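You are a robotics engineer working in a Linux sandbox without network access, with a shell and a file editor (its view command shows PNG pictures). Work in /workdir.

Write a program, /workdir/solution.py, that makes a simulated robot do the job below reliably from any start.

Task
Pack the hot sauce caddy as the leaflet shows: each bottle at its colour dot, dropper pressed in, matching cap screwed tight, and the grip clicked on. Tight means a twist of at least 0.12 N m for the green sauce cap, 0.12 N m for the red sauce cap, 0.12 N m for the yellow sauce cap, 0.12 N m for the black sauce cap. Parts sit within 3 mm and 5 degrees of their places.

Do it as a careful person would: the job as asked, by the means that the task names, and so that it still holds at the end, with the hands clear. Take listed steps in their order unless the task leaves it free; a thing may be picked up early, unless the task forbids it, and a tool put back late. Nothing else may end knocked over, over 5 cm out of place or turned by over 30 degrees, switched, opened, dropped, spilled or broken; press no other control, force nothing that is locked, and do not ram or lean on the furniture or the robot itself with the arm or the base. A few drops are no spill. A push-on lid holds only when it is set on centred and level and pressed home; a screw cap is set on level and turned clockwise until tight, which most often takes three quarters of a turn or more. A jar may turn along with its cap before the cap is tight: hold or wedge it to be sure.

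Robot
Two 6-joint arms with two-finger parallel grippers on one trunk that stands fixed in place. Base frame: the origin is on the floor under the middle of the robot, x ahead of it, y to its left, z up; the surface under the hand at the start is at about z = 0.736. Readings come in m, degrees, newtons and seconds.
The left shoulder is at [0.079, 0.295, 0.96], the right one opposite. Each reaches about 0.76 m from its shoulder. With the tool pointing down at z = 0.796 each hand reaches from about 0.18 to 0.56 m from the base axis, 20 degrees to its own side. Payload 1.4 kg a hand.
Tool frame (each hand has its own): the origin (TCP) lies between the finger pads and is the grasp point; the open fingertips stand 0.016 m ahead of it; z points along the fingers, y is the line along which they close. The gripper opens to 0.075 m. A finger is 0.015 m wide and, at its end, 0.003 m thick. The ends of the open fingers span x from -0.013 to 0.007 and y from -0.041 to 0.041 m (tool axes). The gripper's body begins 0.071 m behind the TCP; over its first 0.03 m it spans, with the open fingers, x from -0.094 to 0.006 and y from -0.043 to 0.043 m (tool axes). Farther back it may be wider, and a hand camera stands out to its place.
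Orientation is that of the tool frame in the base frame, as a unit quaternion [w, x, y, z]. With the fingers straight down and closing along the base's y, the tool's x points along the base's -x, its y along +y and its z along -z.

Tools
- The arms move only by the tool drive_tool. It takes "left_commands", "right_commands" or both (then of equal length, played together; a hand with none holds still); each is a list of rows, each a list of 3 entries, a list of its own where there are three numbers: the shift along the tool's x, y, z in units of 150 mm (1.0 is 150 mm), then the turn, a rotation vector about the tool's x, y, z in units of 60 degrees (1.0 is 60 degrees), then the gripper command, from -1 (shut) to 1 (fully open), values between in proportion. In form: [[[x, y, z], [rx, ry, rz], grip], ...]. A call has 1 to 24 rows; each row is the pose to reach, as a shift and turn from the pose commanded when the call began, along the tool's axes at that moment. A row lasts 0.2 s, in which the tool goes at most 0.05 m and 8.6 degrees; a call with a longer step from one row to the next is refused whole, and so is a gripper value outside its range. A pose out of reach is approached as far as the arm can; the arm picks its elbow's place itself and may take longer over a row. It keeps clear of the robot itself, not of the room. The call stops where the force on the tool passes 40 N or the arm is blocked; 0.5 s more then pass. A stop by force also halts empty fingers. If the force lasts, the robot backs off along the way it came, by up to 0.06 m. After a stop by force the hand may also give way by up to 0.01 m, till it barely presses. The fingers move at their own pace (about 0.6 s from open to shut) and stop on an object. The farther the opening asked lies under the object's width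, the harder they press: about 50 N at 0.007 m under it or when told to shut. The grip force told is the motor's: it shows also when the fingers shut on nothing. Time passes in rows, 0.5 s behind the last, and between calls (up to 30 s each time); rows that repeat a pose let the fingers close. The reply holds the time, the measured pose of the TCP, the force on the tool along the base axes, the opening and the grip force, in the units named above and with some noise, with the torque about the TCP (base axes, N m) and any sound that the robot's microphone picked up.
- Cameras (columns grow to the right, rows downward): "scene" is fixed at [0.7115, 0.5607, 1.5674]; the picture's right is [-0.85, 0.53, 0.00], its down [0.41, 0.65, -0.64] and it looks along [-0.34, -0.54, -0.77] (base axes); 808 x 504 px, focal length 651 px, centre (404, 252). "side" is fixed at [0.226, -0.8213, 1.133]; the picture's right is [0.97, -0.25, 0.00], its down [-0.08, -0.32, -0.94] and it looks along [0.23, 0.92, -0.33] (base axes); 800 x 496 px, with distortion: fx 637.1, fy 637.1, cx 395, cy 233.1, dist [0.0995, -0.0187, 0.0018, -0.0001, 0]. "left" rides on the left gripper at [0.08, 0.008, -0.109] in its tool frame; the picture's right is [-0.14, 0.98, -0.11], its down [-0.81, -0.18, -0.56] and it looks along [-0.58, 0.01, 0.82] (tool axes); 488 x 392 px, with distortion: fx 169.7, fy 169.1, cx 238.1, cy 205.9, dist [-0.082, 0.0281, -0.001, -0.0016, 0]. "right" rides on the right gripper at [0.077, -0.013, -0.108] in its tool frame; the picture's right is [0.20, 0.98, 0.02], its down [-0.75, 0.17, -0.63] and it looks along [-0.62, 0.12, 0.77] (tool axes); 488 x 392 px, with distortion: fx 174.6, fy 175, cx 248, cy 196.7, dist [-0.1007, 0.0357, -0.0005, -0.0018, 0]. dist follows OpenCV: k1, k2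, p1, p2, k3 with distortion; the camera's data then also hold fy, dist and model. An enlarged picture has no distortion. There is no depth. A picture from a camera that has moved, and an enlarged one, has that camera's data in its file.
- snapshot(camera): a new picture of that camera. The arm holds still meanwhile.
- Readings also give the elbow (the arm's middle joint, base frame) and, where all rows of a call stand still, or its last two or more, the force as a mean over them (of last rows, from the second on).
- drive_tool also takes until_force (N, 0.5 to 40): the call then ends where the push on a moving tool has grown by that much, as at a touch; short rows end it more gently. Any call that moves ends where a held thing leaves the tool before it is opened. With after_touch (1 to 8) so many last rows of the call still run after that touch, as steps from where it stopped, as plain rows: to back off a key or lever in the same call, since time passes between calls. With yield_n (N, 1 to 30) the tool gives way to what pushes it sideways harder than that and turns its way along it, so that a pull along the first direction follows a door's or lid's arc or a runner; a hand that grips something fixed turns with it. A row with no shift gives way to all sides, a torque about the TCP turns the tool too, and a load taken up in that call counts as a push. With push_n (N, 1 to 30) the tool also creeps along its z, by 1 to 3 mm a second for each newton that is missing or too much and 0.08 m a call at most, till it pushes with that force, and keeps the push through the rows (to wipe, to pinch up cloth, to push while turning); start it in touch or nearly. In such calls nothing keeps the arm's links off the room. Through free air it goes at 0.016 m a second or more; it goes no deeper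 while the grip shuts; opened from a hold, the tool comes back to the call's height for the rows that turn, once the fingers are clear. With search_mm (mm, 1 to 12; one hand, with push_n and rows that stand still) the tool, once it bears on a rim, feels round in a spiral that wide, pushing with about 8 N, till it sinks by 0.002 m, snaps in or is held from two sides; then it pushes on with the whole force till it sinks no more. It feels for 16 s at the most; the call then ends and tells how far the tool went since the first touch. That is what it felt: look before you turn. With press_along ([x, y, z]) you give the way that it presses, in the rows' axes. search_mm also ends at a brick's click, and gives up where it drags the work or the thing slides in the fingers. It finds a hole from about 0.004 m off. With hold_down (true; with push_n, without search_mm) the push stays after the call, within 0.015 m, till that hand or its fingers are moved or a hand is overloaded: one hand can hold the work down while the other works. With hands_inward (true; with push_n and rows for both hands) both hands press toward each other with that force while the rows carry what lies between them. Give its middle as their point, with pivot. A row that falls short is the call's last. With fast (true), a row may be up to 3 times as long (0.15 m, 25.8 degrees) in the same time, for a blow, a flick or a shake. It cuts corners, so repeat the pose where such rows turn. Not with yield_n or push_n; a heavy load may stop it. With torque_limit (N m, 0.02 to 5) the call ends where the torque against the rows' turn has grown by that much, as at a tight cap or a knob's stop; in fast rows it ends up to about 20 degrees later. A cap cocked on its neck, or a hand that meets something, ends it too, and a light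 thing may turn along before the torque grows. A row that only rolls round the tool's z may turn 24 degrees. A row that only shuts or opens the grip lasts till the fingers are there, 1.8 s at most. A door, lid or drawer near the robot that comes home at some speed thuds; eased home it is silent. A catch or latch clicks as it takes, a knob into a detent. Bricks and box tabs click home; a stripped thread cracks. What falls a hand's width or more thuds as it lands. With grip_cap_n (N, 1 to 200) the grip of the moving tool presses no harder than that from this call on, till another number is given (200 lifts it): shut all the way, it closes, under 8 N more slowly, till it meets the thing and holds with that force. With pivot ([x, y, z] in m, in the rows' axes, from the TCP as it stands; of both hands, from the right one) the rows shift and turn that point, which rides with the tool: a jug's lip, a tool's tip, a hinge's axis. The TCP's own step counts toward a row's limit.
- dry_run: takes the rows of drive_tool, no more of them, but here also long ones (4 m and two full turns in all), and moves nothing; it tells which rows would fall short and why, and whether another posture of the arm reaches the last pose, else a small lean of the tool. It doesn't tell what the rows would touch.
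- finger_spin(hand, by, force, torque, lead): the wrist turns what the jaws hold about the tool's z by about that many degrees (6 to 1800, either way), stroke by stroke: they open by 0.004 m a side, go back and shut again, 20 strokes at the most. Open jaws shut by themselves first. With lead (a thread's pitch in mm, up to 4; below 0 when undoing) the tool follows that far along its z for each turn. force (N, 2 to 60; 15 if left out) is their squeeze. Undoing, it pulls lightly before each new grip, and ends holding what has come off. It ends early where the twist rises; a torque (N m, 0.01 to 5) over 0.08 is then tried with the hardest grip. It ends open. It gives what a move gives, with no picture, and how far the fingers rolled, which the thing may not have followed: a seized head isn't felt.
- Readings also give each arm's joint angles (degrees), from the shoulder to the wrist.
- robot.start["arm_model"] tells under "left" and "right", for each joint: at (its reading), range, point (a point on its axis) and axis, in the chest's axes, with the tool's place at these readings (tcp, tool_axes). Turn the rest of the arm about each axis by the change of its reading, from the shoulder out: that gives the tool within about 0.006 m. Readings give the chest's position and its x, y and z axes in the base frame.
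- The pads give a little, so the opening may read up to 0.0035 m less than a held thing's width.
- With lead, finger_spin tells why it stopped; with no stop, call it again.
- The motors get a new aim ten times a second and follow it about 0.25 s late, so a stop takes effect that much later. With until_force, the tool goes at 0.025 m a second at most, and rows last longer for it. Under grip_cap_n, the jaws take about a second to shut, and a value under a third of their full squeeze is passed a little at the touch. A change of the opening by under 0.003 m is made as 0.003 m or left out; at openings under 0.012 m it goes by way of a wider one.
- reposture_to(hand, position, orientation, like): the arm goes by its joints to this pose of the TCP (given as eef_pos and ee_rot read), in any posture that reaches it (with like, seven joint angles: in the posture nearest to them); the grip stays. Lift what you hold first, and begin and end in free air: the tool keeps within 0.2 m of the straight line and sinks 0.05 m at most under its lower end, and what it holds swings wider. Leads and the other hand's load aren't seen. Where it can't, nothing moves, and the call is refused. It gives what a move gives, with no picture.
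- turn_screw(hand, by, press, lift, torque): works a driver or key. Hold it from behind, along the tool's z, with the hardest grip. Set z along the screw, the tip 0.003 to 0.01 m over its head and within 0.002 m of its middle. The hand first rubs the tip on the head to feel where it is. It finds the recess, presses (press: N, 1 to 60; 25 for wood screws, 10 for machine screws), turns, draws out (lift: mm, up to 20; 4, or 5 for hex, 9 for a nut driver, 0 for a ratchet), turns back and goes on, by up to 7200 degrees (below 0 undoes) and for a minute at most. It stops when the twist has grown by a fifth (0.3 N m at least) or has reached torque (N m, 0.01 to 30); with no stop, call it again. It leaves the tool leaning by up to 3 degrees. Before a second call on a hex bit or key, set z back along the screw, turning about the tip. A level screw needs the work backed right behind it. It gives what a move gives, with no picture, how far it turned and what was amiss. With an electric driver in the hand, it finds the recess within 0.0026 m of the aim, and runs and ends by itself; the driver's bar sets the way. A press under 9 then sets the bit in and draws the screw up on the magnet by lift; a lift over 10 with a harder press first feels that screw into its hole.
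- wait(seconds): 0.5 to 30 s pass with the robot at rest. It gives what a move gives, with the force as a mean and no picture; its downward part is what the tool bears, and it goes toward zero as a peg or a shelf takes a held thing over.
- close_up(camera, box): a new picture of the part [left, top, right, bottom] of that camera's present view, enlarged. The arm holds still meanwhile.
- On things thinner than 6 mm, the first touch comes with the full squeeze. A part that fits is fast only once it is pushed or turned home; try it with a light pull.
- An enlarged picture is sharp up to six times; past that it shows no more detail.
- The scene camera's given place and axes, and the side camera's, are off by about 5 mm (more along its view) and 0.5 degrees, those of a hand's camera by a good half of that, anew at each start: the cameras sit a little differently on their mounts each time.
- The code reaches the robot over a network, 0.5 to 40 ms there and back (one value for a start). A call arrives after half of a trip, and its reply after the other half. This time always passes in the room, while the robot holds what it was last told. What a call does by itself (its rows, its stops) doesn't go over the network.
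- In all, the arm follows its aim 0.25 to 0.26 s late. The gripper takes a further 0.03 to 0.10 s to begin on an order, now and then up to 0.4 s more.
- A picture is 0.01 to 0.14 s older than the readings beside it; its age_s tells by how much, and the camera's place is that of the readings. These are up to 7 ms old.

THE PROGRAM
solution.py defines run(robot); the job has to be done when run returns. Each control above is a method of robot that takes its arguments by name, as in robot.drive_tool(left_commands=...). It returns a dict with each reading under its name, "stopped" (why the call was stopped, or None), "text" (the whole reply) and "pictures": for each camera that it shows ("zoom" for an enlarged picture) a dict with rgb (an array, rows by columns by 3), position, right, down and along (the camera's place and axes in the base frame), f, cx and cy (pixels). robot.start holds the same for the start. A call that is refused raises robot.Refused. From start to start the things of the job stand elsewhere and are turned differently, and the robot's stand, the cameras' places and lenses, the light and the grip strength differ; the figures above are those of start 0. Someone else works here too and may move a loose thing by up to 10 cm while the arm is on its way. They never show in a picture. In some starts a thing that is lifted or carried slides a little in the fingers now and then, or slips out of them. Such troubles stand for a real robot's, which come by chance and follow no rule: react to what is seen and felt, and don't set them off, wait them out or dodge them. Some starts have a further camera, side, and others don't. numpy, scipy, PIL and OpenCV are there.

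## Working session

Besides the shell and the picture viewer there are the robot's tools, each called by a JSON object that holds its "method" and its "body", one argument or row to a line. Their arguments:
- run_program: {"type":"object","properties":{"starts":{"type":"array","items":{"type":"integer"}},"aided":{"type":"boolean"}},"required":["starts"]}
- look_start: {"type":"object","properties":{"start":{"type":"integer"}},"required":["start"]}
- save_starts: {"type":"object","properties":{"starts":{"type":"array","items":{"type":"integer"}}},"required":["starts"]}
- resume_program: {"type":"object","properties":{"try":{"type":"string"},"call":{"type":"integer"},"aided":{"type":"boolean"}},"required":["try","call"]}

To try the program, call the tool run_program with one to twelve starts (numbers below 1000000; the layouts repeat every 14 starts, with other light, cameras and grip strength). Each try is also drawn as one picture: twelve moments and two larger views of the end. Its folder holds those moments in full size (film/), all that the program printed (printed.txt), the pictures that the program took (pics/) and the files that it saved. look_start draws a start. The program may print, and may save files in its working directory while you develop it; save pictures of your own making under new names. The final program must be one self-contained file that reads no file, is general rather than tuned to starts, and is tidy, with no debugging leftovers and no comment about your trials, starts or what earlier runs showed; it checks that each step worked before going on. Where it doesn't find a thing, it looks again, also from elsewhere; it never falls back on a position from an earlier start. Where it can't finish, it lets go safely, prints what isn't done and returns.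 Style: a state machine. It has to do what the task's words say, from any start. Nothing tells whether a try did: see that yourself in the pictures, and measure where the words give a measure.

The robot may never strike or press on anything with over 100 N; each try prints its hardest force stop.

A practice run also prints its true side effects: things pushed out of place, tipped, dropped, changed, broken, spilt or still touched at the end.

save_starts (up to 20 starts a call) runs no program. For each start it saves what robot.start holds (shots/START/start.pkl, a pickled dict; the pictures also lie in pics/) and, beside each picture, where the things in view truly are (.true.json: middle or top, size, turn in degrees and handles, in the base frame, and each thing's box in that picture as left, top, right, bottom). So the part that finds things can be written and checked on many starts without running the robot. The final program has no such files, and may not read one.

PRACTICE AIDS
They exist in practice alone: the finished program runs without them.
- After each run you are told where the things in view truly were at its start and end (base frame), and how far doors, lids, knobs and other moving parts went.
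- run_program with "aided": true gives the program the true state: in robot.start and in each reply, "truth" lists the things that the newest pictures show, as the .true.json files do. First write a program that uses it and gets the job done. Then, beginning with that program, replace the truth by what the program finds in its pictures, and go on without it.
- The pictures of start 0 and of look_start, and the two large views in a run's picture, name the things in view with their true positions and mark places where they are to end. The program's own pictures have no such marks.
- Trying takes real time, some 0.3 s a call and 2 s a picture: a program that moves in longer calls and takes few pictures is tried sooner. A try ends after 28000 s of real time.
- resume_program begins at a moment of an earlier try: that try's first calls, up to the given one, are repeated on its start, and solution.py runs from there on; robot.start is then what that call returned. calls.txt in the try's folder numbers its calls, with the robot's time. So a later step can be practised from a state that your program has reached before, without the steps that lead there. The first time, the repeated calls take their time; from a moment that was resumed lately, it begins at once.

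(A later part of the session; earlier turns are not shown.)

{"method": "run_program", "body": {
  "starts": [11],
  "aided": true
}}

```text
start 11: the program ran to its end; ended at 98 s after 143 calls; force stops 0; side effects: none; picture: runs/017_start11/film.png
truly, at the start (base frame, m): sauce caddy middle [0.452, 0.043, 0.771], turned -5.0 degrees; low divider middle [0.486, -0.156, 0.776], turned 101.0 degrees; tall divider middle [0.534, -0.161, 0.841], turned 109.0 degrees; green sauce bottle middle [0.497, 0.26, 0.822], turned -138.0 degrees; red sauce bottle middle [0.442, 0.228, 0.822], turned 7.0 degrees; yellow sauce bottle middle [0.509, 0.339, 0.822], turned -63.0 degrees; black sauce bottle middle [0.434, 0.295, 0.822], turned -7.0 degrees; caddy grip middle [0.413, -0.134, 0.766], turned -19.0 degrees; dropper insert middle [0.45, -0.249, 0.762], turned 20.0 degrees; green sauce cap middle [0.39, 0.243, 0.769], turned -74.0 degrees; dropper insert middle [0.597, -0.189, 0.762], turned -102.0 degrees; red sauce cap middle [0.391, 0.4, 0.759], turned 129.0 degrees; dropper insert middle [0.32, -0.209, 0.754], turned -29.0 degrees; yellow sauce cap middle [0.312, 0.3, 0.769], turned 114.0 degrees; dropper insert middle [0.513, -0.313, 0.752], turned 151.0 degrees; black sauce cap middle [0.306, 0.201, 0.769], turned -81.0 degrees
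truly, at the end (base frame, m): sauce caddy middle [0.389, 0.046, 0.771], turned 0.0 degrees; low divider middle [0.39, 0.046, 0.773], turned -90.0 degrees; tall divider middle [0.451, -0.202, 0.772], turned 112.0 degrees; green sauce bottle middle [0.497, 0.26, 0.822], turned -138.0 degrees; red sauce bottle middle [0.442, 0.228, 0.822], turned 7.0 degrees; yellow sauce bottle middle [0.509, 0.339, 0.822], turned -63.0 degrees; black sauce bottle middle [0.434, 0.295, 0.822], turned -7.0 degrees; caddy grip middle [0.407, -0.137, 0.766], turned -18.0 degrees; dropper insert middle [0.33, -0.285, 0.753], turned -170.0 degrees; green sauce cap middle [0.39, 0.243, 0.769], turned -74.0 degrees; dropper insert middle [0.591, -0.189, 0.762], turned -101.0 degrees; red sauce cap middle [0.391, 0.4, 0.759], turned 129.0 degrees; dropper insert middle [0.316, -0.211, 0.754], turned -35.0 degrees; yellow sauce cap middle [0.312, 0.3, 0.769], turned 114.0 degrees; dropper insert middle [0.513, -0.313, 0.752], turned 151.0 degrees; black sauce cap middle [0.306, 0.201, 0.769], turned -81.0 degrees
e Trouble(f"the {part} isn't where it was")
<run_path>.Trouble: the tall divider isn't where it was
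```

```bash
cd /workdir && grep -v -e ' fit ' -e route -e held runs/017_start11/log.txt | cut -c1-130 | head -130
```

```text
[54] scale 0.9886363636363636 0.986800689941318 level 0.7450321163667067
[54] left 0.7767679450083937 [-0.0  0.1  0.0] 10.0
[63]   settle [2.0 0.8]
[64] take caddy [451.9  42.8 772.2] yaw -5.3 tilt 0.1 | true [452.0  43.0 771.0] yaw -5.0 tilt 0 miss 0.8 gap 7.5 of 7.8
[83] caddy [390.6  46.2 772.8] yaw 0.2 tilt 0.0 | true [390.0  47.0 771.0] yaw 0.0 tilt 0
[83] low divider right 4.487869990825779 [-30.0   0.0  30.0] 10.0 0.005900000000000001
[95]   settle [1.5 1.1 0.7]
[96] take low divider [ 486.1 -155.8  777.7] yaw 100.5 tilt 0.1 | true [ 486.0 -156.0  777.0] yaw 101.0 tilt 5 miss 0.7 gap 5.1 of
[111] line_up 9.32 low divider [394.1  42.3 835.9] yaw -89.9 tilt 2.1 | true [394.0  43.0 834.0] yaw -90.0 tilt 2 || caddy [390.4 
[113]   settle [3.0 0.3]
[121] line_up 0.50 low divider [390.9  46.3 824.7] yaw -89.9 tilt 0.2 | true [390.0  47.0 823.0] yaw -90.0 tilt 0 || caddy [390.5 
[124]   settle [0.5 0.5 0.5 0.4]
[125] peck 0 [ 1.3 -1.2 41.4] of 46.9 [-0.4 -0.4  0.1] [-1.4 -1.7  0.2]
[126] h 23.4 [ 0.4 -0.5 23.1] [-0.1 -0.1  0.1] [ 0.2 -0.2  1.3]
[127] h 0.0 [ 0.6 -0.9 -1.0] [-0.3 -0.2 -0.0] [0.2 0.5 1.2]
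[128] h -3.0 [ 0.4 -0.6 -0.9] [-0.2 -0.2 -0.0] [1.6 1.2 3.1]
[129] f 8 [ 0.8 -1.1 -1.7] [-0.3 -0.2 -0.0] [0.5 0.0 4.1]
[138] end [-0.2  0.3 -0.1] [-0.1 -0.0  0.1] low divider [390.0  45.9 775.7] yaw -89.7 tilt 0.1 | true [390.0  46.0 773.0] yaw -90.
[138] tall divider right 1.2148184023337927 [  0.0   0.0 159.9] 20.0 0.049600000000000005
[143] Traceback (most recent call last):
  File "solution.py", line 30, in run
    insert(st,w,st.tall,st.caddy,pose(p=(0,0,FLOOR*s)),(RIM-FLOOR)*s,.024)
    ~~~~~~^^^^^^^^^^^^^^^^^^^^^^^^^^^^^^^^^^^^^^^^^^^^^^^^^^^^^^^^^^^^^^^^
  File "solution.py", line 17, in insert
    w.take(part,p,rise); a=w.arm
    ~~~~~~^^^^^^^^^^^^^
  File "/workdir/src/70_skills.py", line 60, in take
    self.approach(part, plan.hold, width)
    ~~~~~~~~~~~~~^^^^^^^^^^^^^^^^^^^^^^^^
  File "/workdir/src/70_skills.py", line 55, in approach
    raise Trouble(f"the {part} isn't where it was")
<run_path>.Trouble: the tall divider isn't where it was
```

```bash
cd /workdir && ls && wc -l src/*.py && cat src/00_base.py src/10_shape.py
```

```text
__pycache__
armerr.py
armerr2.py
dev_util.py
devlib.py
dims.json
ed.py
finger.json
fitfinger.py
fitshapes.py
kin.py
loadsrc.py
m.py
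mont.py
ov.py
pics
runs
shots
solution.py
src
start0
tmp
   99 src/00_base.py
  106 src/10_shape.py
  331 src/20_vision.py
  205 src/30_kit.py
  263 src/40_arm.py
  142 src/50_station.py
  113 src/60_plan.py
  160 src/70_skills.py
 1419 total
"""Packs the hot sauce caddy: dividers, bottles, droppers, caps and the grip."""
import itertools
import os
from types import SimpleNamespace

os.environ.setdefault("OPENBLAS_NUM_THREADS", "1")

import cv2
import numpy as np
from scipy.spatial import ConvexHull
from scipy.spatial.transform import Rotation

cv2.setNumThreads(1)

MM = 1e-3
DEG = np.pi / 180
UP = np.array([0.0, 0.0, 1.0])
inv = np.linalg.inv


# ---------------------------------------------------------------- geometry

def norm(v):
    return np.linalg.norm(v, axis=-1)


def unit(v):
    v = np.asarray(v, float)
    return v / np.maximum(norm(v), 1e-12)[..., None]


def wrap(angle):
    return (angle + np.pi) % (2 * np.pi) - np.pi


def heading(v):
    return np.arctan2(v[..., 1], v[..., 0])


def rot(axis, angle):
    """Rotation matrices about the x (0), y (1) or z (2) axis."""
    angle = np.asarray(angle, float)
    R = np.zeros(angle.shape + (3, 3))
    i, j = (axis + 1) % 3, (axis + 2) % 3
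    R[..., axis, axis] = 1
    R[..., i, i] = R[..., j, j] = np.cos(angle)
    R[..., j, i] = np.sin(angle)
    R[..., i, j] = -np.sin(angle)
    return R


def to_matrix(rotvec):
    return Rotation.from_rotvec(rotvec).as_matrix()


def to_rotvec(R):
    return Rotation.from_matrix(R).as_rotvec()


def swing(a, b):
    """The smallest rotation that takes direction a to direction b."""
    axis = np.cross(a, b)
    angle = np.arctan2(norm(axis), np.dot(a, b))
    if norm(axis) < 1e-9:
        axis = np.cross(a, [0.6, 0.8, 0.0])
    return to_matrix(unit(axis) * angle)


def pose(R=np.eye(3), p=(0, 0, 0)):
    R, p = np.asarray(R, float), np.asarray(p, float)
    T = np.zeros(np.broadcast_shapes(R.shape[:-2], p.shape[:-1]) + (4, 4))
    T[..., :3, :3], T[..., :3, 3], T[..., 3, 3] = R, p, 1
    return T


def shifted(T, by):
    return pose(T[..., :3, :3], T[..., :3, 3] + by)


def apply(T, points):
    """Points (n, 3) moved by one pose or by each of several."""
    return np.asarray(points) @ np.swapaxes(T[..., :3, :3], -1, -2) + T[..., None, :3, 3]


def tilt_of(T):
    return np.arccos(np.clip(T[..., 2, 2], -1, 1))


def cross_matrix(v):
    return np.array([[0, -v[2], v[1]], [v[2], 0, -v[0]], [-v[1], v[0], 0]])


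def circle(count):
    a = np.arange(count) * 2 * np.pi / count
    return np.stack([np.cos(a), np.sin(a), 0 * a], -1)


def corners(x, y, z):
    return np.array(list(itertools.product(x, y, z)), float)


# ---------------------------------------------------------------- shapes

class Shape:
    """The edges and convex solids of one kind of thing. Built in mm, kept in m."""

    def __init__(self, step, scaled=True):
        self.step, self.scaled = step, scaled
        self.points, self.tangents = np.zeros((0, 3)), np.zeros((0, 3))
        self.flanks = np.zeros((0, 3))
        self.vertices, self.planes, self.starts = np.zeros((0, 3)), np.zeros((0, 4)), []
        self.triangles = []

    def _edge(self, points, tangents):
        self.points = np.vstack([self.points, points * MM])
        self.tangents = np.vstack([self.tangents, np.broadcast_to(unit(tangents), points.shape)])

    def _along(self, a, b):
        a, b = np.array(a, float), np.array(b, float)
        count = max(1, int(norm(b - a) / self.step + 0.63))
        return a + (b - a) * (np.arange(count)[:, None] + 0.5) / count

    def line(self, *path):
        for a, b in zip(path, path[1:]):
            self._edge(self._along(a, b), np.subtract(b, a))
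        return self

    def ring(self, radius, centre, R=np.eye(3)):
        spokes = circle(max(8, int(2 * np.pi * radius / self.step)))
        self._edge(centre + radius * spokes @ R.T, np.cross(UP, spokes) @ R.T)
        return self

    def solid(self, vertices):
        hull = ConvexHull(np.array(vertices, float) * MM)
        self.starts.append(len(self.planes))
        self.planes = np.vstack([self.planes, np.unique(hull.equations.round(7), axis=0)])
        self.vertices = np.vstack([self.vertices, hull.points[hull.vertices]])
        self.triangles += list(hull.points[hull.simplices])
        self.centre = (self.vertices.min(0) + self.vertices.max(0)) / 2
        self.radius = norm(self.vertices - self.centre).max()
        return self

    def plate(self, outline, thickness):
        """Edges of an outline in the x-z plane that is extruded along y."""
        for y in (-thickness / 2, thickness / 2):
            self.line(*[(x, y, z) for x, z in outline + outline[:1]])
        for x, z in outline:
            self.line((x, -thickness / 2, z), (x, thickness / 2, z))
        return self

    def block(self, length, width, height):
        x = length / 2
        self.plate([(-x, 0), (x, 0), (x, height), (-x, height)], width)
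        return self.solid(corners((-x, x), (-width / 2, width / 2), (0, height)))

    def lathe(self, profile, outlined=True):
        """A convex body turned about z from (radius, height) pairs."""
        for a, b in zip(profile, profile[1:] if outlined else ()):
            samples = self._along(a, b) * MM
            slope = np.full(len(samples), (b[0] - a[0]) / (b[1] - a[1]))
            self.flanks = np.vstack([self.flanks, np.column_stack([samples, slope])])
        return self.solid(np.vstack([r * circle(16) + z * UP for r, z in profile]))

    def rings(self, *rings):
        for r, z in rings:
            self.ring(r, z * UP)
        return self

    def edges(self, eye):
        """Points and tangents on the creases and on the outline that is seen from eye."""
        if not len(self.flanks):
            return self.points, self.tangents
        r, z, slope = np.tile(self.flanks, (2, 1)).T
        cosine = (r + slope * (eye[2] - z)) / max(np.hypot(eye[0], eye[1]), 1e-6)
        angle = heading(eye) + np.arccos(np.clip(cosine, -1, 1)) * np.repeat([-1, 1], len(self.flanks))
        r = np.where(np.abs(cosine) < 0.97, r, 0)
        spokes = np.stack([np.cos(angle), np.sin(angle), 0 * angle], -1)
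        return (np.vstack([self.points, spokes * r[:, None] + z[:, None] * UP]),
                np.vstack([self.tangents, unit(spokes * slope[:, None] + UP)]))

    def hides(self, points, eye, grow):
        """Whether a solid, grown by a margin, lies between each point and the eye."""
        a = points @ self.planes[:, :3].T + self.planes[:, 3] - grow
        b = self.planes[:, :3] @ eye + self.planes[:, 3] - grow
        fall = a - b
        fall[np.abs(fall) < 1e-12] = 1e-12
        t = a / fall
        enter = np.maximum.reduceat(np.where(fall > 0, t, 0), self.starts, axis=1)
        leave = np.minimum.reduceat(np.where(fall < 0, t, 1), self.starts, axis=1)
        return (np.maximum(enter, 0) < np.minimum(leave, 1)).any(1)

    def distance(self, points):
        """A lower bound of each point's distance from the solids, negative inside."""
        a = points @ self.planes[:, :3].T + self.planes[:, 3]
        return np.maximum.reduceat(a, self.starts, axis=1).min(1)

    def cloud(self, spacing):
        """Points spread over the surface."""
        points = [self.vertices]
        for triangle in self.triangles:
            n = int(norm(triangle - np.roll(triangle, 1, 0)).max() / spacing * 1.5) + 1
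            shares = [(i, j, n - i - j) for i in range(n + 1) for j in range(n + 1 - i)]
            points.append(np.array(shares) / n @ triangle)
        points = np.vstack(points)
        return points[np.unique(np.round(points / spacing), axis=0, return_index=True)[1]]
```

```bash
cd /workdir && cat src/20_vision.py src/30_kit.py
```

```text
# ---------------------------------------------------------------- estimation

class Frame:
    """An uncertain pose in a parent frame; the estimator holds six errors for it."""

    def __init__(self, estimator, parent=None, T=np.eye(4), sigma=np.zeros(6)):
        self.estimator, self.slots = estimator, estimator.add(self, 6)
        self.place(parent, T, sigma)

    def place(self, parent, T, sigma):
        self.parent, self.T = parent, np.array(T)
        self.estimator.reset(self.slots, sigma)

    def loosen(self, sigma):
        self.estimator.P[self.slots, self.slots] += np.diag(np.square(sigma))

    def local(self):
        x = self.estimator.x[self.slots]
        return pose(to_matrix(x[3:]) @ self.T[:3, :3], self.T[:3, 3] + x[:3]) if x.any() else self.T

    def world(self):
        return self.parent.world() @ self.local() if self.parent else self.local()

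    def absorb(self):
        self.T = self.local()

    def twist(self):
        """How the frame moves in the world (about the world's origin) with each error."""
        M = self.parent.twist() if self.parent else np.zeros((6, len(self.estimator.x)))
        R = self.parent.world()[:3, :3] if self.parent else np.eye(3)
        own = np.kron(np.eye(2), R)
        own[:3, 3:] = cross_matrix(self.world()[:3, 3]) @ R
        M[:, self.slots] += own
        return M


def spread(xy, z, tilt, yaw):
    """A frame's six standard deviations, from mm and degrees."""
    return np.array([xy * MM, xy * MM, z * MM, tilt * DEG, tilt * DEG, yaw * DEG])


class Estimator:
    """A Kalman filter over the errors of all frames and the kit's size.

    x is the estimate being tried; it is drawn toward the kept one, whose covariance is P.
    """

    def __init__(self):
        self.x, self.kept, self.P = np.zeros(1), np.zeros(1), np.array([[0.06 ** 2]])
        self.size, self.members = 1.0, []

    @property
    def scale(self):
        return self.size * np.exp(self.x[0])

    def add(self, member, count):
        self.members.append(member)
        self.restore((np.pad(self.x, (0, count)), np.pad(self.P, (0, count))))
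        return slice(len(self.x) - count, len(self.x))

    def reset(self, slots, sigma):
        self.fade(slots, 0, sigma)

    def fade(self, slots, keep, sigma):
        self.P[slots, :] *= keep
        self.P[:, slots] *= keep
        self.P[slots, slots] += np.diag(np.square(sigma)) * (1 - keep ** 2)

    def solve(self, H, g):
        """One Gauss-Newton step on measurements with information H and pull g."""
        used = np.flatnonzero(np.diag(H) > 1e-6)
        H = H[np.ix_(used, used)]
        damping = inv(np.eye(len(used)) + H @ self.P[np.ix_(used, used)])
        pull = damping @ (g[used] + H @ (self.x - self.kept)[used])
        self.x = self.kept + self.P[:, used] @ pull
        self.surprise, self.gain = pull @ (self.x - self.kept)[used], (damping @ H, used)

    def outcome(self):
        """The state that the last step has led to."""
        gain, used = self.gain
        P = self.P - self.P[:, used] @ gain @ self.P[used]
        return self.x, (P + P.T) / 2

    def state(self):
        return self.kept, self.P

    def restore(self, state):
        self.kept, self.P = state
        self.x = self.kept

    def commit(self):
        for member in self.members:
            member.absorb()
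        self.size = self.scale
        self.restore((np.zeros(len(self.x)), self.P))


class Body:
    """A shape in a frame."""

    def __init__(self, shape, frame, offset=np.eye(4)):
        self.shape, self.frame, self.offset = shape, frame, offset

    @property
    def scale(self):
        return self.frame.estimator.scale if self.shape.scaled else 1.0

    @property
    def pose(self):
        return self.frame.world() @ self.offset

    @property
    def sized(self):
        return self.pose * [self.scale, self.scale, self.scale, 1]

    @property
    def centre(self):
        return apply(self.sized, [self.shape.centre])[0]

    @property
    def radius(self):
        return self.shape.radius * self.scale

    def hides(self, points, eye, grow):
        hidden = np.zeros(len(points), bool)
        sized = self.sized
        centre = apply(sized, [self.shape.centre])[0]
        near = norm(np.cross(unit(points - eye), centre - eye)) < self.radius + 2 * abs(grow)
        if near.any():
            local = apply(inv(sized), np.vstack([points[near], eye]))
            hidden[near] = self.shape.hides(local[:-1], local[-1], grow)
        return hidden


# ---------------------------------------------------------------- pictures

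def camera_pose(picture):
    u, _, vt = np.linalg.svd(np.column_stack([picture["right"], picture["down"], picture["along"]]))
    return pose(u @ vt, picture["position"])


class View:
    """A picture without distortion, and the frame of the camera that took it."""

    BINS = 12

    def __init__(self, picture, frame):
        self.frame, self.rgb, self.f = frame, np.ascontiguousarray(picture["rgb"]), picture["f"]
        self.centre = np.array([picture["cx"], picture["cy"]]) - 0.5
        if picture.get("dist") is not None:
            K = np.array([[self.f, 0, self.centre[0]], [0, self.f, self.centre[1]], [0, 0, 1]])
            lens = K.copy()
            lens[1, 1] = picture["fy"]
            self.rgb = cv2.undistort(self.rgb, lens, np.array(picture["dist"], float), None, K)
        self.size = np.array(self.rgb.shape[1::-1])
        self.tone = cv2.GaussianBlur(22 * np.sqrt(self.rgb.astype(np.float32) + 12), (0, 0), 0.8)
        self._ridges = {}

    def project(self, points, T=None):
        """Pixels and depths of world points."""
        local = apply(inv(self.frame.world() if T is None else T), points)
        depth = np.maximum(local[..., 2], 1e-3)
        return self.f * local[..., :2] / depth[..., None] + self.centre, depth

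    def inside(self, pixels, margin=3):
        return ((pixels >= margin) & (pixels < self.size - 1 - margin)).all(-1)

    def on_level(self, pixels, height):
        """Where the rays through pixels reach a height."""
        T = self.frame.world()
        rays = np.insert((np.asarray(pixels, float) - self.centre) / self.f, 2, 1, axis=-1) @ T[:3, :3].T
        return T[:3, 3] + rays * ((height - T[2, 3]) / np.minimum(rays[..., 2], -1e-3))[..., None]

    def steps(self, pixels, normals, reach):
        """Offsets and strengths of the sharp changes of colour along each normal."""
        k = np.arange(-reach - 4, reach + 5)
        across = np.array([-2.0, 0, 2.0])[:, None, None, None] * (normals[:, ::-1] * [1, -1])[:, None]
        grid = (pixels[:, None] + k[:, None] * normals[:, None] + across).astype(np.float32)
        colours = cv2.remap(self.tone, grid.reshape(-1, len(k), 2), None, cv2.INTER_LINEAR,
                            borderMode=cv2.BORDER_REPLICATE).reshape(3, -1, len(k), 3).mean(0)
        slope = norm(colours[:, 2:] - colours[:, :-2]) / 2
        before, here, after = slope[:, 2:-4], slope[:, 3:-3], slope[:, 4:-2]
        strength = here - np.minimum(slope[:, :-6], slope[:, 6:])
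        strength[(here < before) | (here <= after)] = 0
        fraction = (after - before) / np.maximum(2 * (2 * here - before - after), 1e-6)
        return k[4:-4] + np.clip(fraction, -0.5, 0.5), strength

    def ridges(self, shrink):
        """For each direction, how much every pixel of a shrunken picture is an edge across it."""
        if shrink not in self._ridges:
            small = cv2.resize(self.tone, None, fx=1 / shrink, fy=1 / shrink, interpolation=cv2.INTER_AREA)
            gx, gy = (cv2.Scharr(small, cv2.CV_32F, *d) / 32 for d in ((1, 0), (0, 1)))
            xx, yy, xy = (np.einsum("ijk,ijk->ij", a, b) for a, b in ((gx, gx), (gy, gy), (gx, gy)))
            power = np.hypot(xx - yy, 2 * xy) + 1e-6
            maps = []
            for a in np.arange(self.BINS) * 2 * np.pi / self.BINS:
                agreement = ((xx - yy) * np.float32(np.cos(a)) + 2 * xy * np.float32(np.sin(a))) / power
                response = np.clip(3 * agreement - 1.8, 0, 1) * power / (power + 40)
                maps.append(cv2.GaussianBlur(response, (0, 0), 0.7) - cv2.blur(response, (13, 13)) * 0.7)
            self._ridges[shrink] = np.pad(maps, ((0, 0), (1, 1), (1, 1)))
        return self._ridges[shrink]

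    def edge_score(self, pixels, normals, shifts, shrink):
        """The mean edge response of an outline under each shift, in shrunken pixels."""
        maps = self.ridges(shrink)
        bins = np.round(heading(normals) / np.pi * self.BINS).astype(int) % self.BINS
        cells = np.round((pixels + 0.5) / shrink + 0.5).astype(np.int32)
        x = np.clip(cells[:, 0] + shifts[:, :1], 0, maps.shape[2] - 1)
        y = np.clip(cells[:, 1] + shifts[:, 1:], 0, maps.shape[1] - 1)
        return maps[bins, y, x].mean(1)


class Trace:
    """The edges of one body that one view should show, and the changes of colour near them."""

    def __init__(self, view, body, blockers=(), margin=3):
        self.view, self.body = view, body
        eye, sized = view.frame.world()[:3, 3], body.sized
        local_eye = apply(inv(sized), [eye])[0]
        points, tangents = body.shape.edges(local_eye)
        ids = np.flatnonzero(~body.shape.hides(points, local_eye, -0.12 * MM))
        whole = max(len(ids), 1)
        world = apply(sized, points)
        pixels, depth = view.project(world)
        run = view.project(world + 1e-4 * tangents @ sized[:3, :3].T)[0] - pixels
        self.length = norm(run) * depth / (1e-4 * view.f)
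        ids = ids[view.inside(pixels[ids], margin) & (depth[ids] > 0.02) & (self.length[ids] > 0.15)]
        for other in blockers:
            if other is not body and len(ids):
                ids = ids[~other.hides(world[ids] + 3 * MM * unit(eye - world[ids]), eye, 0.7 * MM)]
        self.ids, self.share = ids, len(ids) / whole
        self.points, self.pixels, self.depth = points[ids], pixels[ids], depth[ids]
        self.normals = unit(run[ids, ::-1] * [1, -1])

    def search(self, reach):
        self.offsets, strength = self.view.steps(self.pixels, self.normals, reach)
        self.quality = np.where(strength > 1.2, strength / (np.abs(strength) + 7), 0)

    def motion(self):
        """How the estimator's errors move (six rows) and grow (one row) the body before the camera."""
        M = np.pad(self.body.frame.twist() - self.view.frame.twist(), ((0, 1), (0, 0)))
        M[6, 0] = self.body.shape.scaled
        return M

    def flow(self):
        """The points' pixels and depths now, and how the pixels change with each row of the motion."""
        T, sized = self.view.frame.world(), self.body.sized
        world = apply(sized, self.points)
        pixels, depth = self.view.project(world, T)
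        pull = self.view.f * T[:3, :2].T - (pixels - self.view.centre)[:, :, None] * T[:3, 2]
        pull /= depth[:, None, None]
        growth = pull @ (world - sized[:3, 3])[:, :, None]
        return pixels, depth, np.concatenate([pull, np.cross(world[:, None], pull), growth], -1)

    def equations(self, width):
        """Information and pull of the likeliest edges; merit tells how much of the outline is borne out."""
        pixels, depth, flow = self.flow()
        gaps = self.offsets - ((pixels - self.pixels) * self.normals).sum(1)[:, None]
        likelihood = self.quality * np.exp(-0.5 * (gaps / width) ** 2)
        best = np.arange(len(gaps)), likelihood.argmax(1)
        self.merit = np.mean(np.minimum(likelihood[best] / 0.35, 1)) - 0.12 * (1 - self.share)
        weight = likelihood[best] / (0.5 ** 2 + (0.35 * MM * self.view.f / depth) ** 2) * min(1, 60 / len(gaps))
        J, M = np.einsum("ij,ijk->ik", self.normals, flow), self.motion()
        return M.T @ (J.T * weight @ J) @ M, M.T @ (J.T @ (weight * gaps[best]))

    def guesses(self, count=3):
        """The likeliest errors of the estimate, found by sliding the outline, and their coarseness in pixels."""
        estimator, M = self.body.frame.estimator, self.motion()
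        values, vectors = np.linalg.eigh(M @ estimator.P @ M.T)
        roots, vectors = np.sqrt(values[values > 1e-13]), vectors[:, values > 1e-13]
        few = slice(None, None, len(self.ids) // 130 + 1)
        pixels, normals, flow = self.pixels[few], self.normals[few], self.flow()[2][few] @ (vectors * roots)
        drift = flow.mean(0)
        undo = np.linalg.pinv(drift)
        in_place = np.eye(len(roots)) - undo @ drift
        warp = np.sqrt(np.mean(np.sum((np.einsum("ij,ijk->ik", normals, flow) @ in_place) ** 2, 1)))
        reach, extent = 3.5 * norm(drift), norm(np.ptp(pixels, axis=0))
        if reach.max() < 3 and warp < 1:
            return []
        shrink = max(1, round(min(max(reach.max() / 22, warp / 2.5, extent / 160), extent / 30)))
        xs, ys = (np.arange(-n, n + 1) for n in np.minimum(reach / shrink + 1, 45).astype(int))
        shifts = np.stack(np.meshgrid(xs, ys), -1).reshape(-1, 2).astype(np.int32)
        distance = np.sum(shifts @ inv(drift @ drift.T / shrink ** 2 + 0.3 * np.eye(2)) * shifts, 1)
        shifts, distance = shifts[distance < 14], distance[distance < 14]
        draws = int(np.clip(14 * (warp / shrink) ** 2, 1, 70))
        samples = np.random.default_rng(0).normal(size=(draws, len(roots))) @ in_place
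        samples[0] = 0
        scores = np.array([self.view.edge_score(pixels + flow @ z, normals, shifts, shrink)
                           - 0.002 * (z @ z + distance) for z in samples])
        best, found = scores.max(0), []
        top, undo = best.max(), drift.T @ inv(drift @ drift.T + 0.1 * shrink ** 2 * np.eye(2))
        while len(found) < count and best.max() >= min(0.65 * top, top):
            k = best.argmax()
            z = samples[scores[:, k].argmax()] + undo @ shifts[k] * shrink
            found.append((estimator.kept + estimator.P @ M.T @ (vectors / roots) @ z, shrink))
            best[norm(shifts - shifts[k]) < 3] = -9
        return found


class Camera:
    """One of the robot's cameras, and the frame that tells where it truly is."""

    def __init__(self, robot, name, frame):
        self.robot, self.name, self.frame = robot, name, frame
        picture = robot.start["pictures"][name]
        self.size = np.array(picture["rgb"].shape[1::-1])
        self.f, self.centre = picture["f"], np.array([picture["cx"], picture["cy"]])
        self.bulge = picture["dist"][:2] if picture.get("dist") is not None else (0, 0)

    def box_around(self, points, pad=0.0):
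        """The part of the camera's view that holds the points, or None."""
        local = apply(inv(self.frame.world()), points)
        local = local[local[:, 2] > 0.3 * norm(local)]
        if not len(local):
            return None
        flat = local[:, :2] / local[:, 2:]
        r2 = np.minimum(np.sum(flat ** 2, 1), 3)[:, None]
        pixels = self.f * flat * (1 + self.bulge[0] * r2 + self.bulge[1] * r2 ** 2) + self.centre
        per_metre = self.f / local[:, 2].mean()
        low = np.clip(pixels.min(0) - pad * per_metre, 0, self.size)
        high = np.clip(pixels.max(0) + pad * per_metre, 0, self.size)
        if (high - low).min() < 6:
            return None
        span = self.size * np.clip(((high - low) / self.size).max(), max(1 / 6, per_metre / 4500), 1)
        low = np.clip((low + high - span) / 2, 0, self.size - span)
        return [int(v) for v in (*low, *(low + span))]

    def shoot(self, box):
        return View(self.robot.close_up(camera=self.name, box=box)["pictures"]["zoom"], self.frame)


# ---------------------------------------------------------------- the kit (mm at its nominal size)

COLOURS = ("green", "red", "yellow", "black")
CELLS = ((-1, -1), (1, -1), (-1, 1), (1, 1))
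FLOOR, RIM, DOT_X, DOT_Y = 7.0, 54.6, 30.5, 27.5
MOUTH, HEAD_TOP, BOARD_TOP = 138.0, 176.0, 10.0


def mirrored(half):
    return half + [(-x, z) for x, z in half[::-1]]


def caddy_shape():
    x, y, inner_x, inner_y, groove, half_slot = 66, 60, 58.1, 52.1, 3.9, 3.4
    shape = Shape(5).plate(mirrored([(x, 0), (x, RIM)]), 2 * y).solid(corners((-x, x), (-y, y), (0, FLOOR)))
    for u in (-1, 1):
        shape.solid(corners((u * x, u * (inner_x + groove)), (-y, y), (0, RIM)))
        shape.solid(corners((-x, x), (u * y, u * (inner_y + groove)), (0, RIM)))
    wall = [(inner_x + groove, 0), (inner_x + groove, half_slot), (inner_x, half_slot), (inner_x, inner_y),
            (half_slot, inner_y), (half_slot, inner_y + groove), (0, inner_y + groove)]
    for cell in CELLS:
        m = np.array([*cell, 1])
        shape.solid(m * corners((inner_x, x), (half_slot, y), (0, RIM)))
        shape.solid(m * corners((half_slot, x), (inner_y, y), (0, RIM)))
        for z in (FLOOR, RIM):
            shape.line(*[m * (*p, z) for p in wall])
        for p in wall[2:5]:
            shape.line(m * (*p, FLOOR), m * (*p, RIM))
        shape.ring(11.9, m * (DOT_X, DOT_Y, FLOOR + 0.1))
        shape.ring(8.8, m * (34, y + 0.1, 35), rot(0, np.pi / 2))
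    return shape


def low_divider_shape():
    faces = (-2.95, 2.95)
    shape = Shape(3).plate(mirrored([(55.3, 0), (55.3, 45.6), (3.7, 45.6), (3.7, 22)]), 5.9)
    for u in (-1, 1):
        shape.solid(corners((u * 55.3, u * 3.7), faces, (0, 45.6)))
    return shape.solid(corners((-55.3, 55.3), faces, (0, 22)))


def tall_divider_shape():
    faces = (-2.95, 2.95)
    outline = [(3.6, 23.8), (3.6, 0), (61.3, 0), (61.3, 49.7), (24.8, 150), (24.8, HEAD_TOP)]
    shape = Shape(4).plate(mirrored(outline), 5.9)
    for u in (-1, 1):
        shape.solid(corners((u * 61.3, u * 3.6), faces, (0, 49.7)))
    shape.solid([(x, y, z) for x, z in mirrored([(61.3, 23.8)] + outline[3:5]) for y in faces])
    return shape.solid(corners((-24.8, 24.8), faces, (49.7, HEAD_TOP)))


def grip_shape():
    return Shape(3).block(83.6, 21.6, 23.4)


def bottle_shape():
    shape = Shape(3).lathe([(21, 0), (21.3, 5), (21.3, 17.7)]).lathe([(22.15, 17.7), (22.15, 60)])
    shape.lathe([(21.35, 60), (21.35, 76), (18.2, 90), (13.6, 102), (10.6, 115)])
    shape.lathe([(10.5, 115.3), (10.5, MOUTH)], outlined=False)
    return shape.rings((21.1, 1), (22.15, 17.7), (22.15, 60), (10.6, 115))


def cap_shape():
    profile = [(13.9, 0), (13.9, 27.8), (12.15, 29.9)]
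    return Shape(1.5).lathe(profile).rings(*profile)


def dropper_shape():
    shape = Shape(1.2).lathe([(5.4, 0), (6.9, 2.5), (6.9, 5.8)]).lathe([(10.2, 5.8), (10.2, 8.8)])
    shape.lathe([(6.4, 8.8), (6.4, 16), (4.9, 17.5)])
    return shape.rings((10.2, 5.8), (10.2, 8.8), (6.4, 16), (1.4, 17.5))


def board_shape():
    return Shape(8).block(220, 287, BOARD_TOP)


def parts_board_shape():
    shape = Shape(8).block(270, 208, BOARD_TOP)
    for x in (32, 100):
        shape.solid(corners((x - 11.5, x + 11.5), (-43, 43), (0, BOARD_TOP + 18)))
    for y in (-75, -25, 25, 75):
        shape.ring(10, (-102, y, BOARD_TOP + 8))
    return shape


# ---------------------------------------------------------------- the hand (mm, tool axes)

def finger_shape(u):
    """One finger, from its inner face outward."""
    m = np.array([1, u, 1])
    tip, middle = corners((7, -6), (0, 3), (16,)), corners((7.5, -33), (0, 7), (-12,))
    root = corners((9, -62), (0, 20), (-40,))
    shape = Shape(2, scaled=False).solid(m * np.vstack([tip, middle])).solid(m * np.vstack([middle, root]))
    return shape.solid(m * corners((9, -93), (0, 26), (-39, -68)))


def fingers_outline(gap):
    """The edges of the fingers that their own camera sees against the room."""
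    shape = Shape(2, scaled=False).solid(corners((8, -94), (-45, 45), (-62, -90)))
    for edge in ([(7.1, 2, 11.2), (7.6, 6.35, -14.9), (9.5, 18.9, -47.7)],
                 [(4, 0.2, 15.6), (-6.05, -0.2, 14.15), (-29.1, 0.4, -12.3)]):
        for u in (-1, 1):
            shape.line(*[(x, u * (y + gap / 2), z) for x, y, z in edge])
    return shape


def palm_shape():
    shape = Shape(3, scaled=False).solid(corners((8, -94), (-45, 45), (-62, -90)))
    shape.solid(corners((-10, -80), (-33, 33), (-85, -240)))
    shape.solid(corners((-10, -130), (-33, 33), (-135, -200)))
    return shape


def camera_shape(place):
    """The hand camera on its stalk."""
    x, y, z = place / MM
    shape = Shape(3, scaled=False).solid(corners((-10, x), (y / 2 - 14, y / 2 + 14), (-115, -135)))
    return shape.solid(corners((x - 12, x + 24), (y - 22, y + 22), (z - 26, z + 12)))


# ---------------------------------------------------------------- how each kind of part rests and is held

DOWN = np.diag([-1.0, 1.0, -1.0])
PAD = np.array([0.5, 0, 10]) * MM
SLANTS = np.array([-30, -20, -10, 0, 10, 20, 30, 38, 45, 52]) * DEG


class Grasp:
    """The fingertips' place on a part (mm), the tool's slant about the closing axis, and the width held."""

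    def __init__(self, point, slant, width, turn=0.0, cost=0.0):
        self.point, self.slant, self.width = np.array(point) * MM, slant, width * MM
        self.R, self.cost = rot(2, turn) @ DOWN @ rot(1, -slant), cost

    def tool(self, scale, lean=0.0):
        R = self.R @ rot(0, lean)
        return pose(R, self.point * scale - R @ PAD)


def from_above(x, y, lowest, width, turn=0.0, cost=0.0, slants=SLANTS):
    """Grasps whose fingertips reach down to a given height on the part."""
    return [Grasp((x, y, lowest + 6.5 * abs(np.sin(s)) + 6 * np.cos(s)), s, width, turn,
                  cost + 1.2 * (s - 0.15) ** 2) for s in slants]


def from_aside(z, width, depth, turn=0.0, cost=2.0):
    """Grasps across a part's axis, for one that doesn't stand upright."""
    return [Grasp(rot(2, turn) @ [depth * np.sin(s), 0, z], s, width, turn, cost)
            for s in np.arange(-180, 180, 10) * DEG]


def lying(tilt, axis=1):
    return rot(axis, tilt * DEG)


class Kind:
    """A shape with its symmetric turns about z, the ways it can be held and the ways it can rest."""

    def __init__(self, name, shape, turns, weight=0.0, grasps=(), rests=()):
        self.name, self.shape, self.weight, self.grasps = name, shape, weight, grasps
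        self.round, self.turns = turns > 2, pose(rot(2, np.arange(turns) * 2 * np.pi / turns))
        self.cloud, self.height = shape.cloud(12 * MM), shape.vertices[:, 2].max()
        self.rests = [np.eye(3), *rests]

    def resting(self, R, scale):
        """The pose, turned by R, whose middle is over the origin and whose lowest point is level with it."""
        p = -R @ self.shape.centre
        p[2] = -(self.shape.vertices @ R[2]).min()
        return pose(R, p * scale)


CADDY = Kind("caddy", caddy_shape(), 2, 2.6,
             [g for x in (-40, -20, 20, 40) for g in from_above(x, 56, 24, 7.9, 0, abs(x) / 100)
              + from_above(x, -56, 24, 7.9, 0, abs(x) / 100)
              + from_above(62, x * 0.85, 24, 7.9, np.pi / 2, abs(x) / 100)
              + from_above(-62, x * 0.85, 24, 7.9, np.pi / 2, abs(x) / 100)])
LOW_DIVIDER = Kind("low divider", low_divider_shape(), 2, 0.2,
                   [g for x in (-44, -30, -17, 17, 30, 44) for g in from_above(x, 0, 23, 5.9, 0, abs(abs(x) - 17) / 40)],
                   [lying(90, 0)])
TALL_DIVIDER = Kind("tall divider", tall_divider_shape(), 2, 0.7,
                    from_above(0, 0, 140, 5.9) + from_above(0, 0, 152, 49.6, np.pi / 2, 0.6)
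                    + from_aside(163, 49.6, -4, np.pi / 2), [lying(90, 0)])
GRIP = Kind("grip", grip_shape(), 2, 0.3, from_above(0, 0, 5, 21.6) + from_aside(12, 21.6, 0), [lying(90, 0)])
BOTTLE = Kind("bottle", bottle_shape(), 24, 2.2,
              from_above(0, 0, 117, 21, slants=np.r_[SLANTS, 60 * DEG, 68 * DEG]) + from_aside(66, 42.7, 6),
              [lying(91)])
CAP = Kind("cap", cap_shape(), 24, 0.05, from_above(0, 0, 12, 27.8) + from_aside(17, 27.8, 1), [lying(90), lying(180)])
DROPPER = Kind("dropper", dropper_shape(), 24, 0.02,
               from_above(0, 0, 9.6, 12.8) + from_aside(7.3, 20.4, -1), [lying(50), lying(122), lying(180)])
BOARD = Kind("board", board_shape(), 2)
PARTS_BOARD = Kind("parts board", parts_board_shape(), 1)


class Part(Body):
    """A thing on the table, in a hand or in its place."""

    def __init__(self, kind, frame, colour=None):
        super().__init__(kind.shape, frame)
        self.kind, self.colour, self.found = kind, colour, False

    def __str__(self):
        return f"{self.colour} {self.kind.name}" if self.colour else self.kind.name
```

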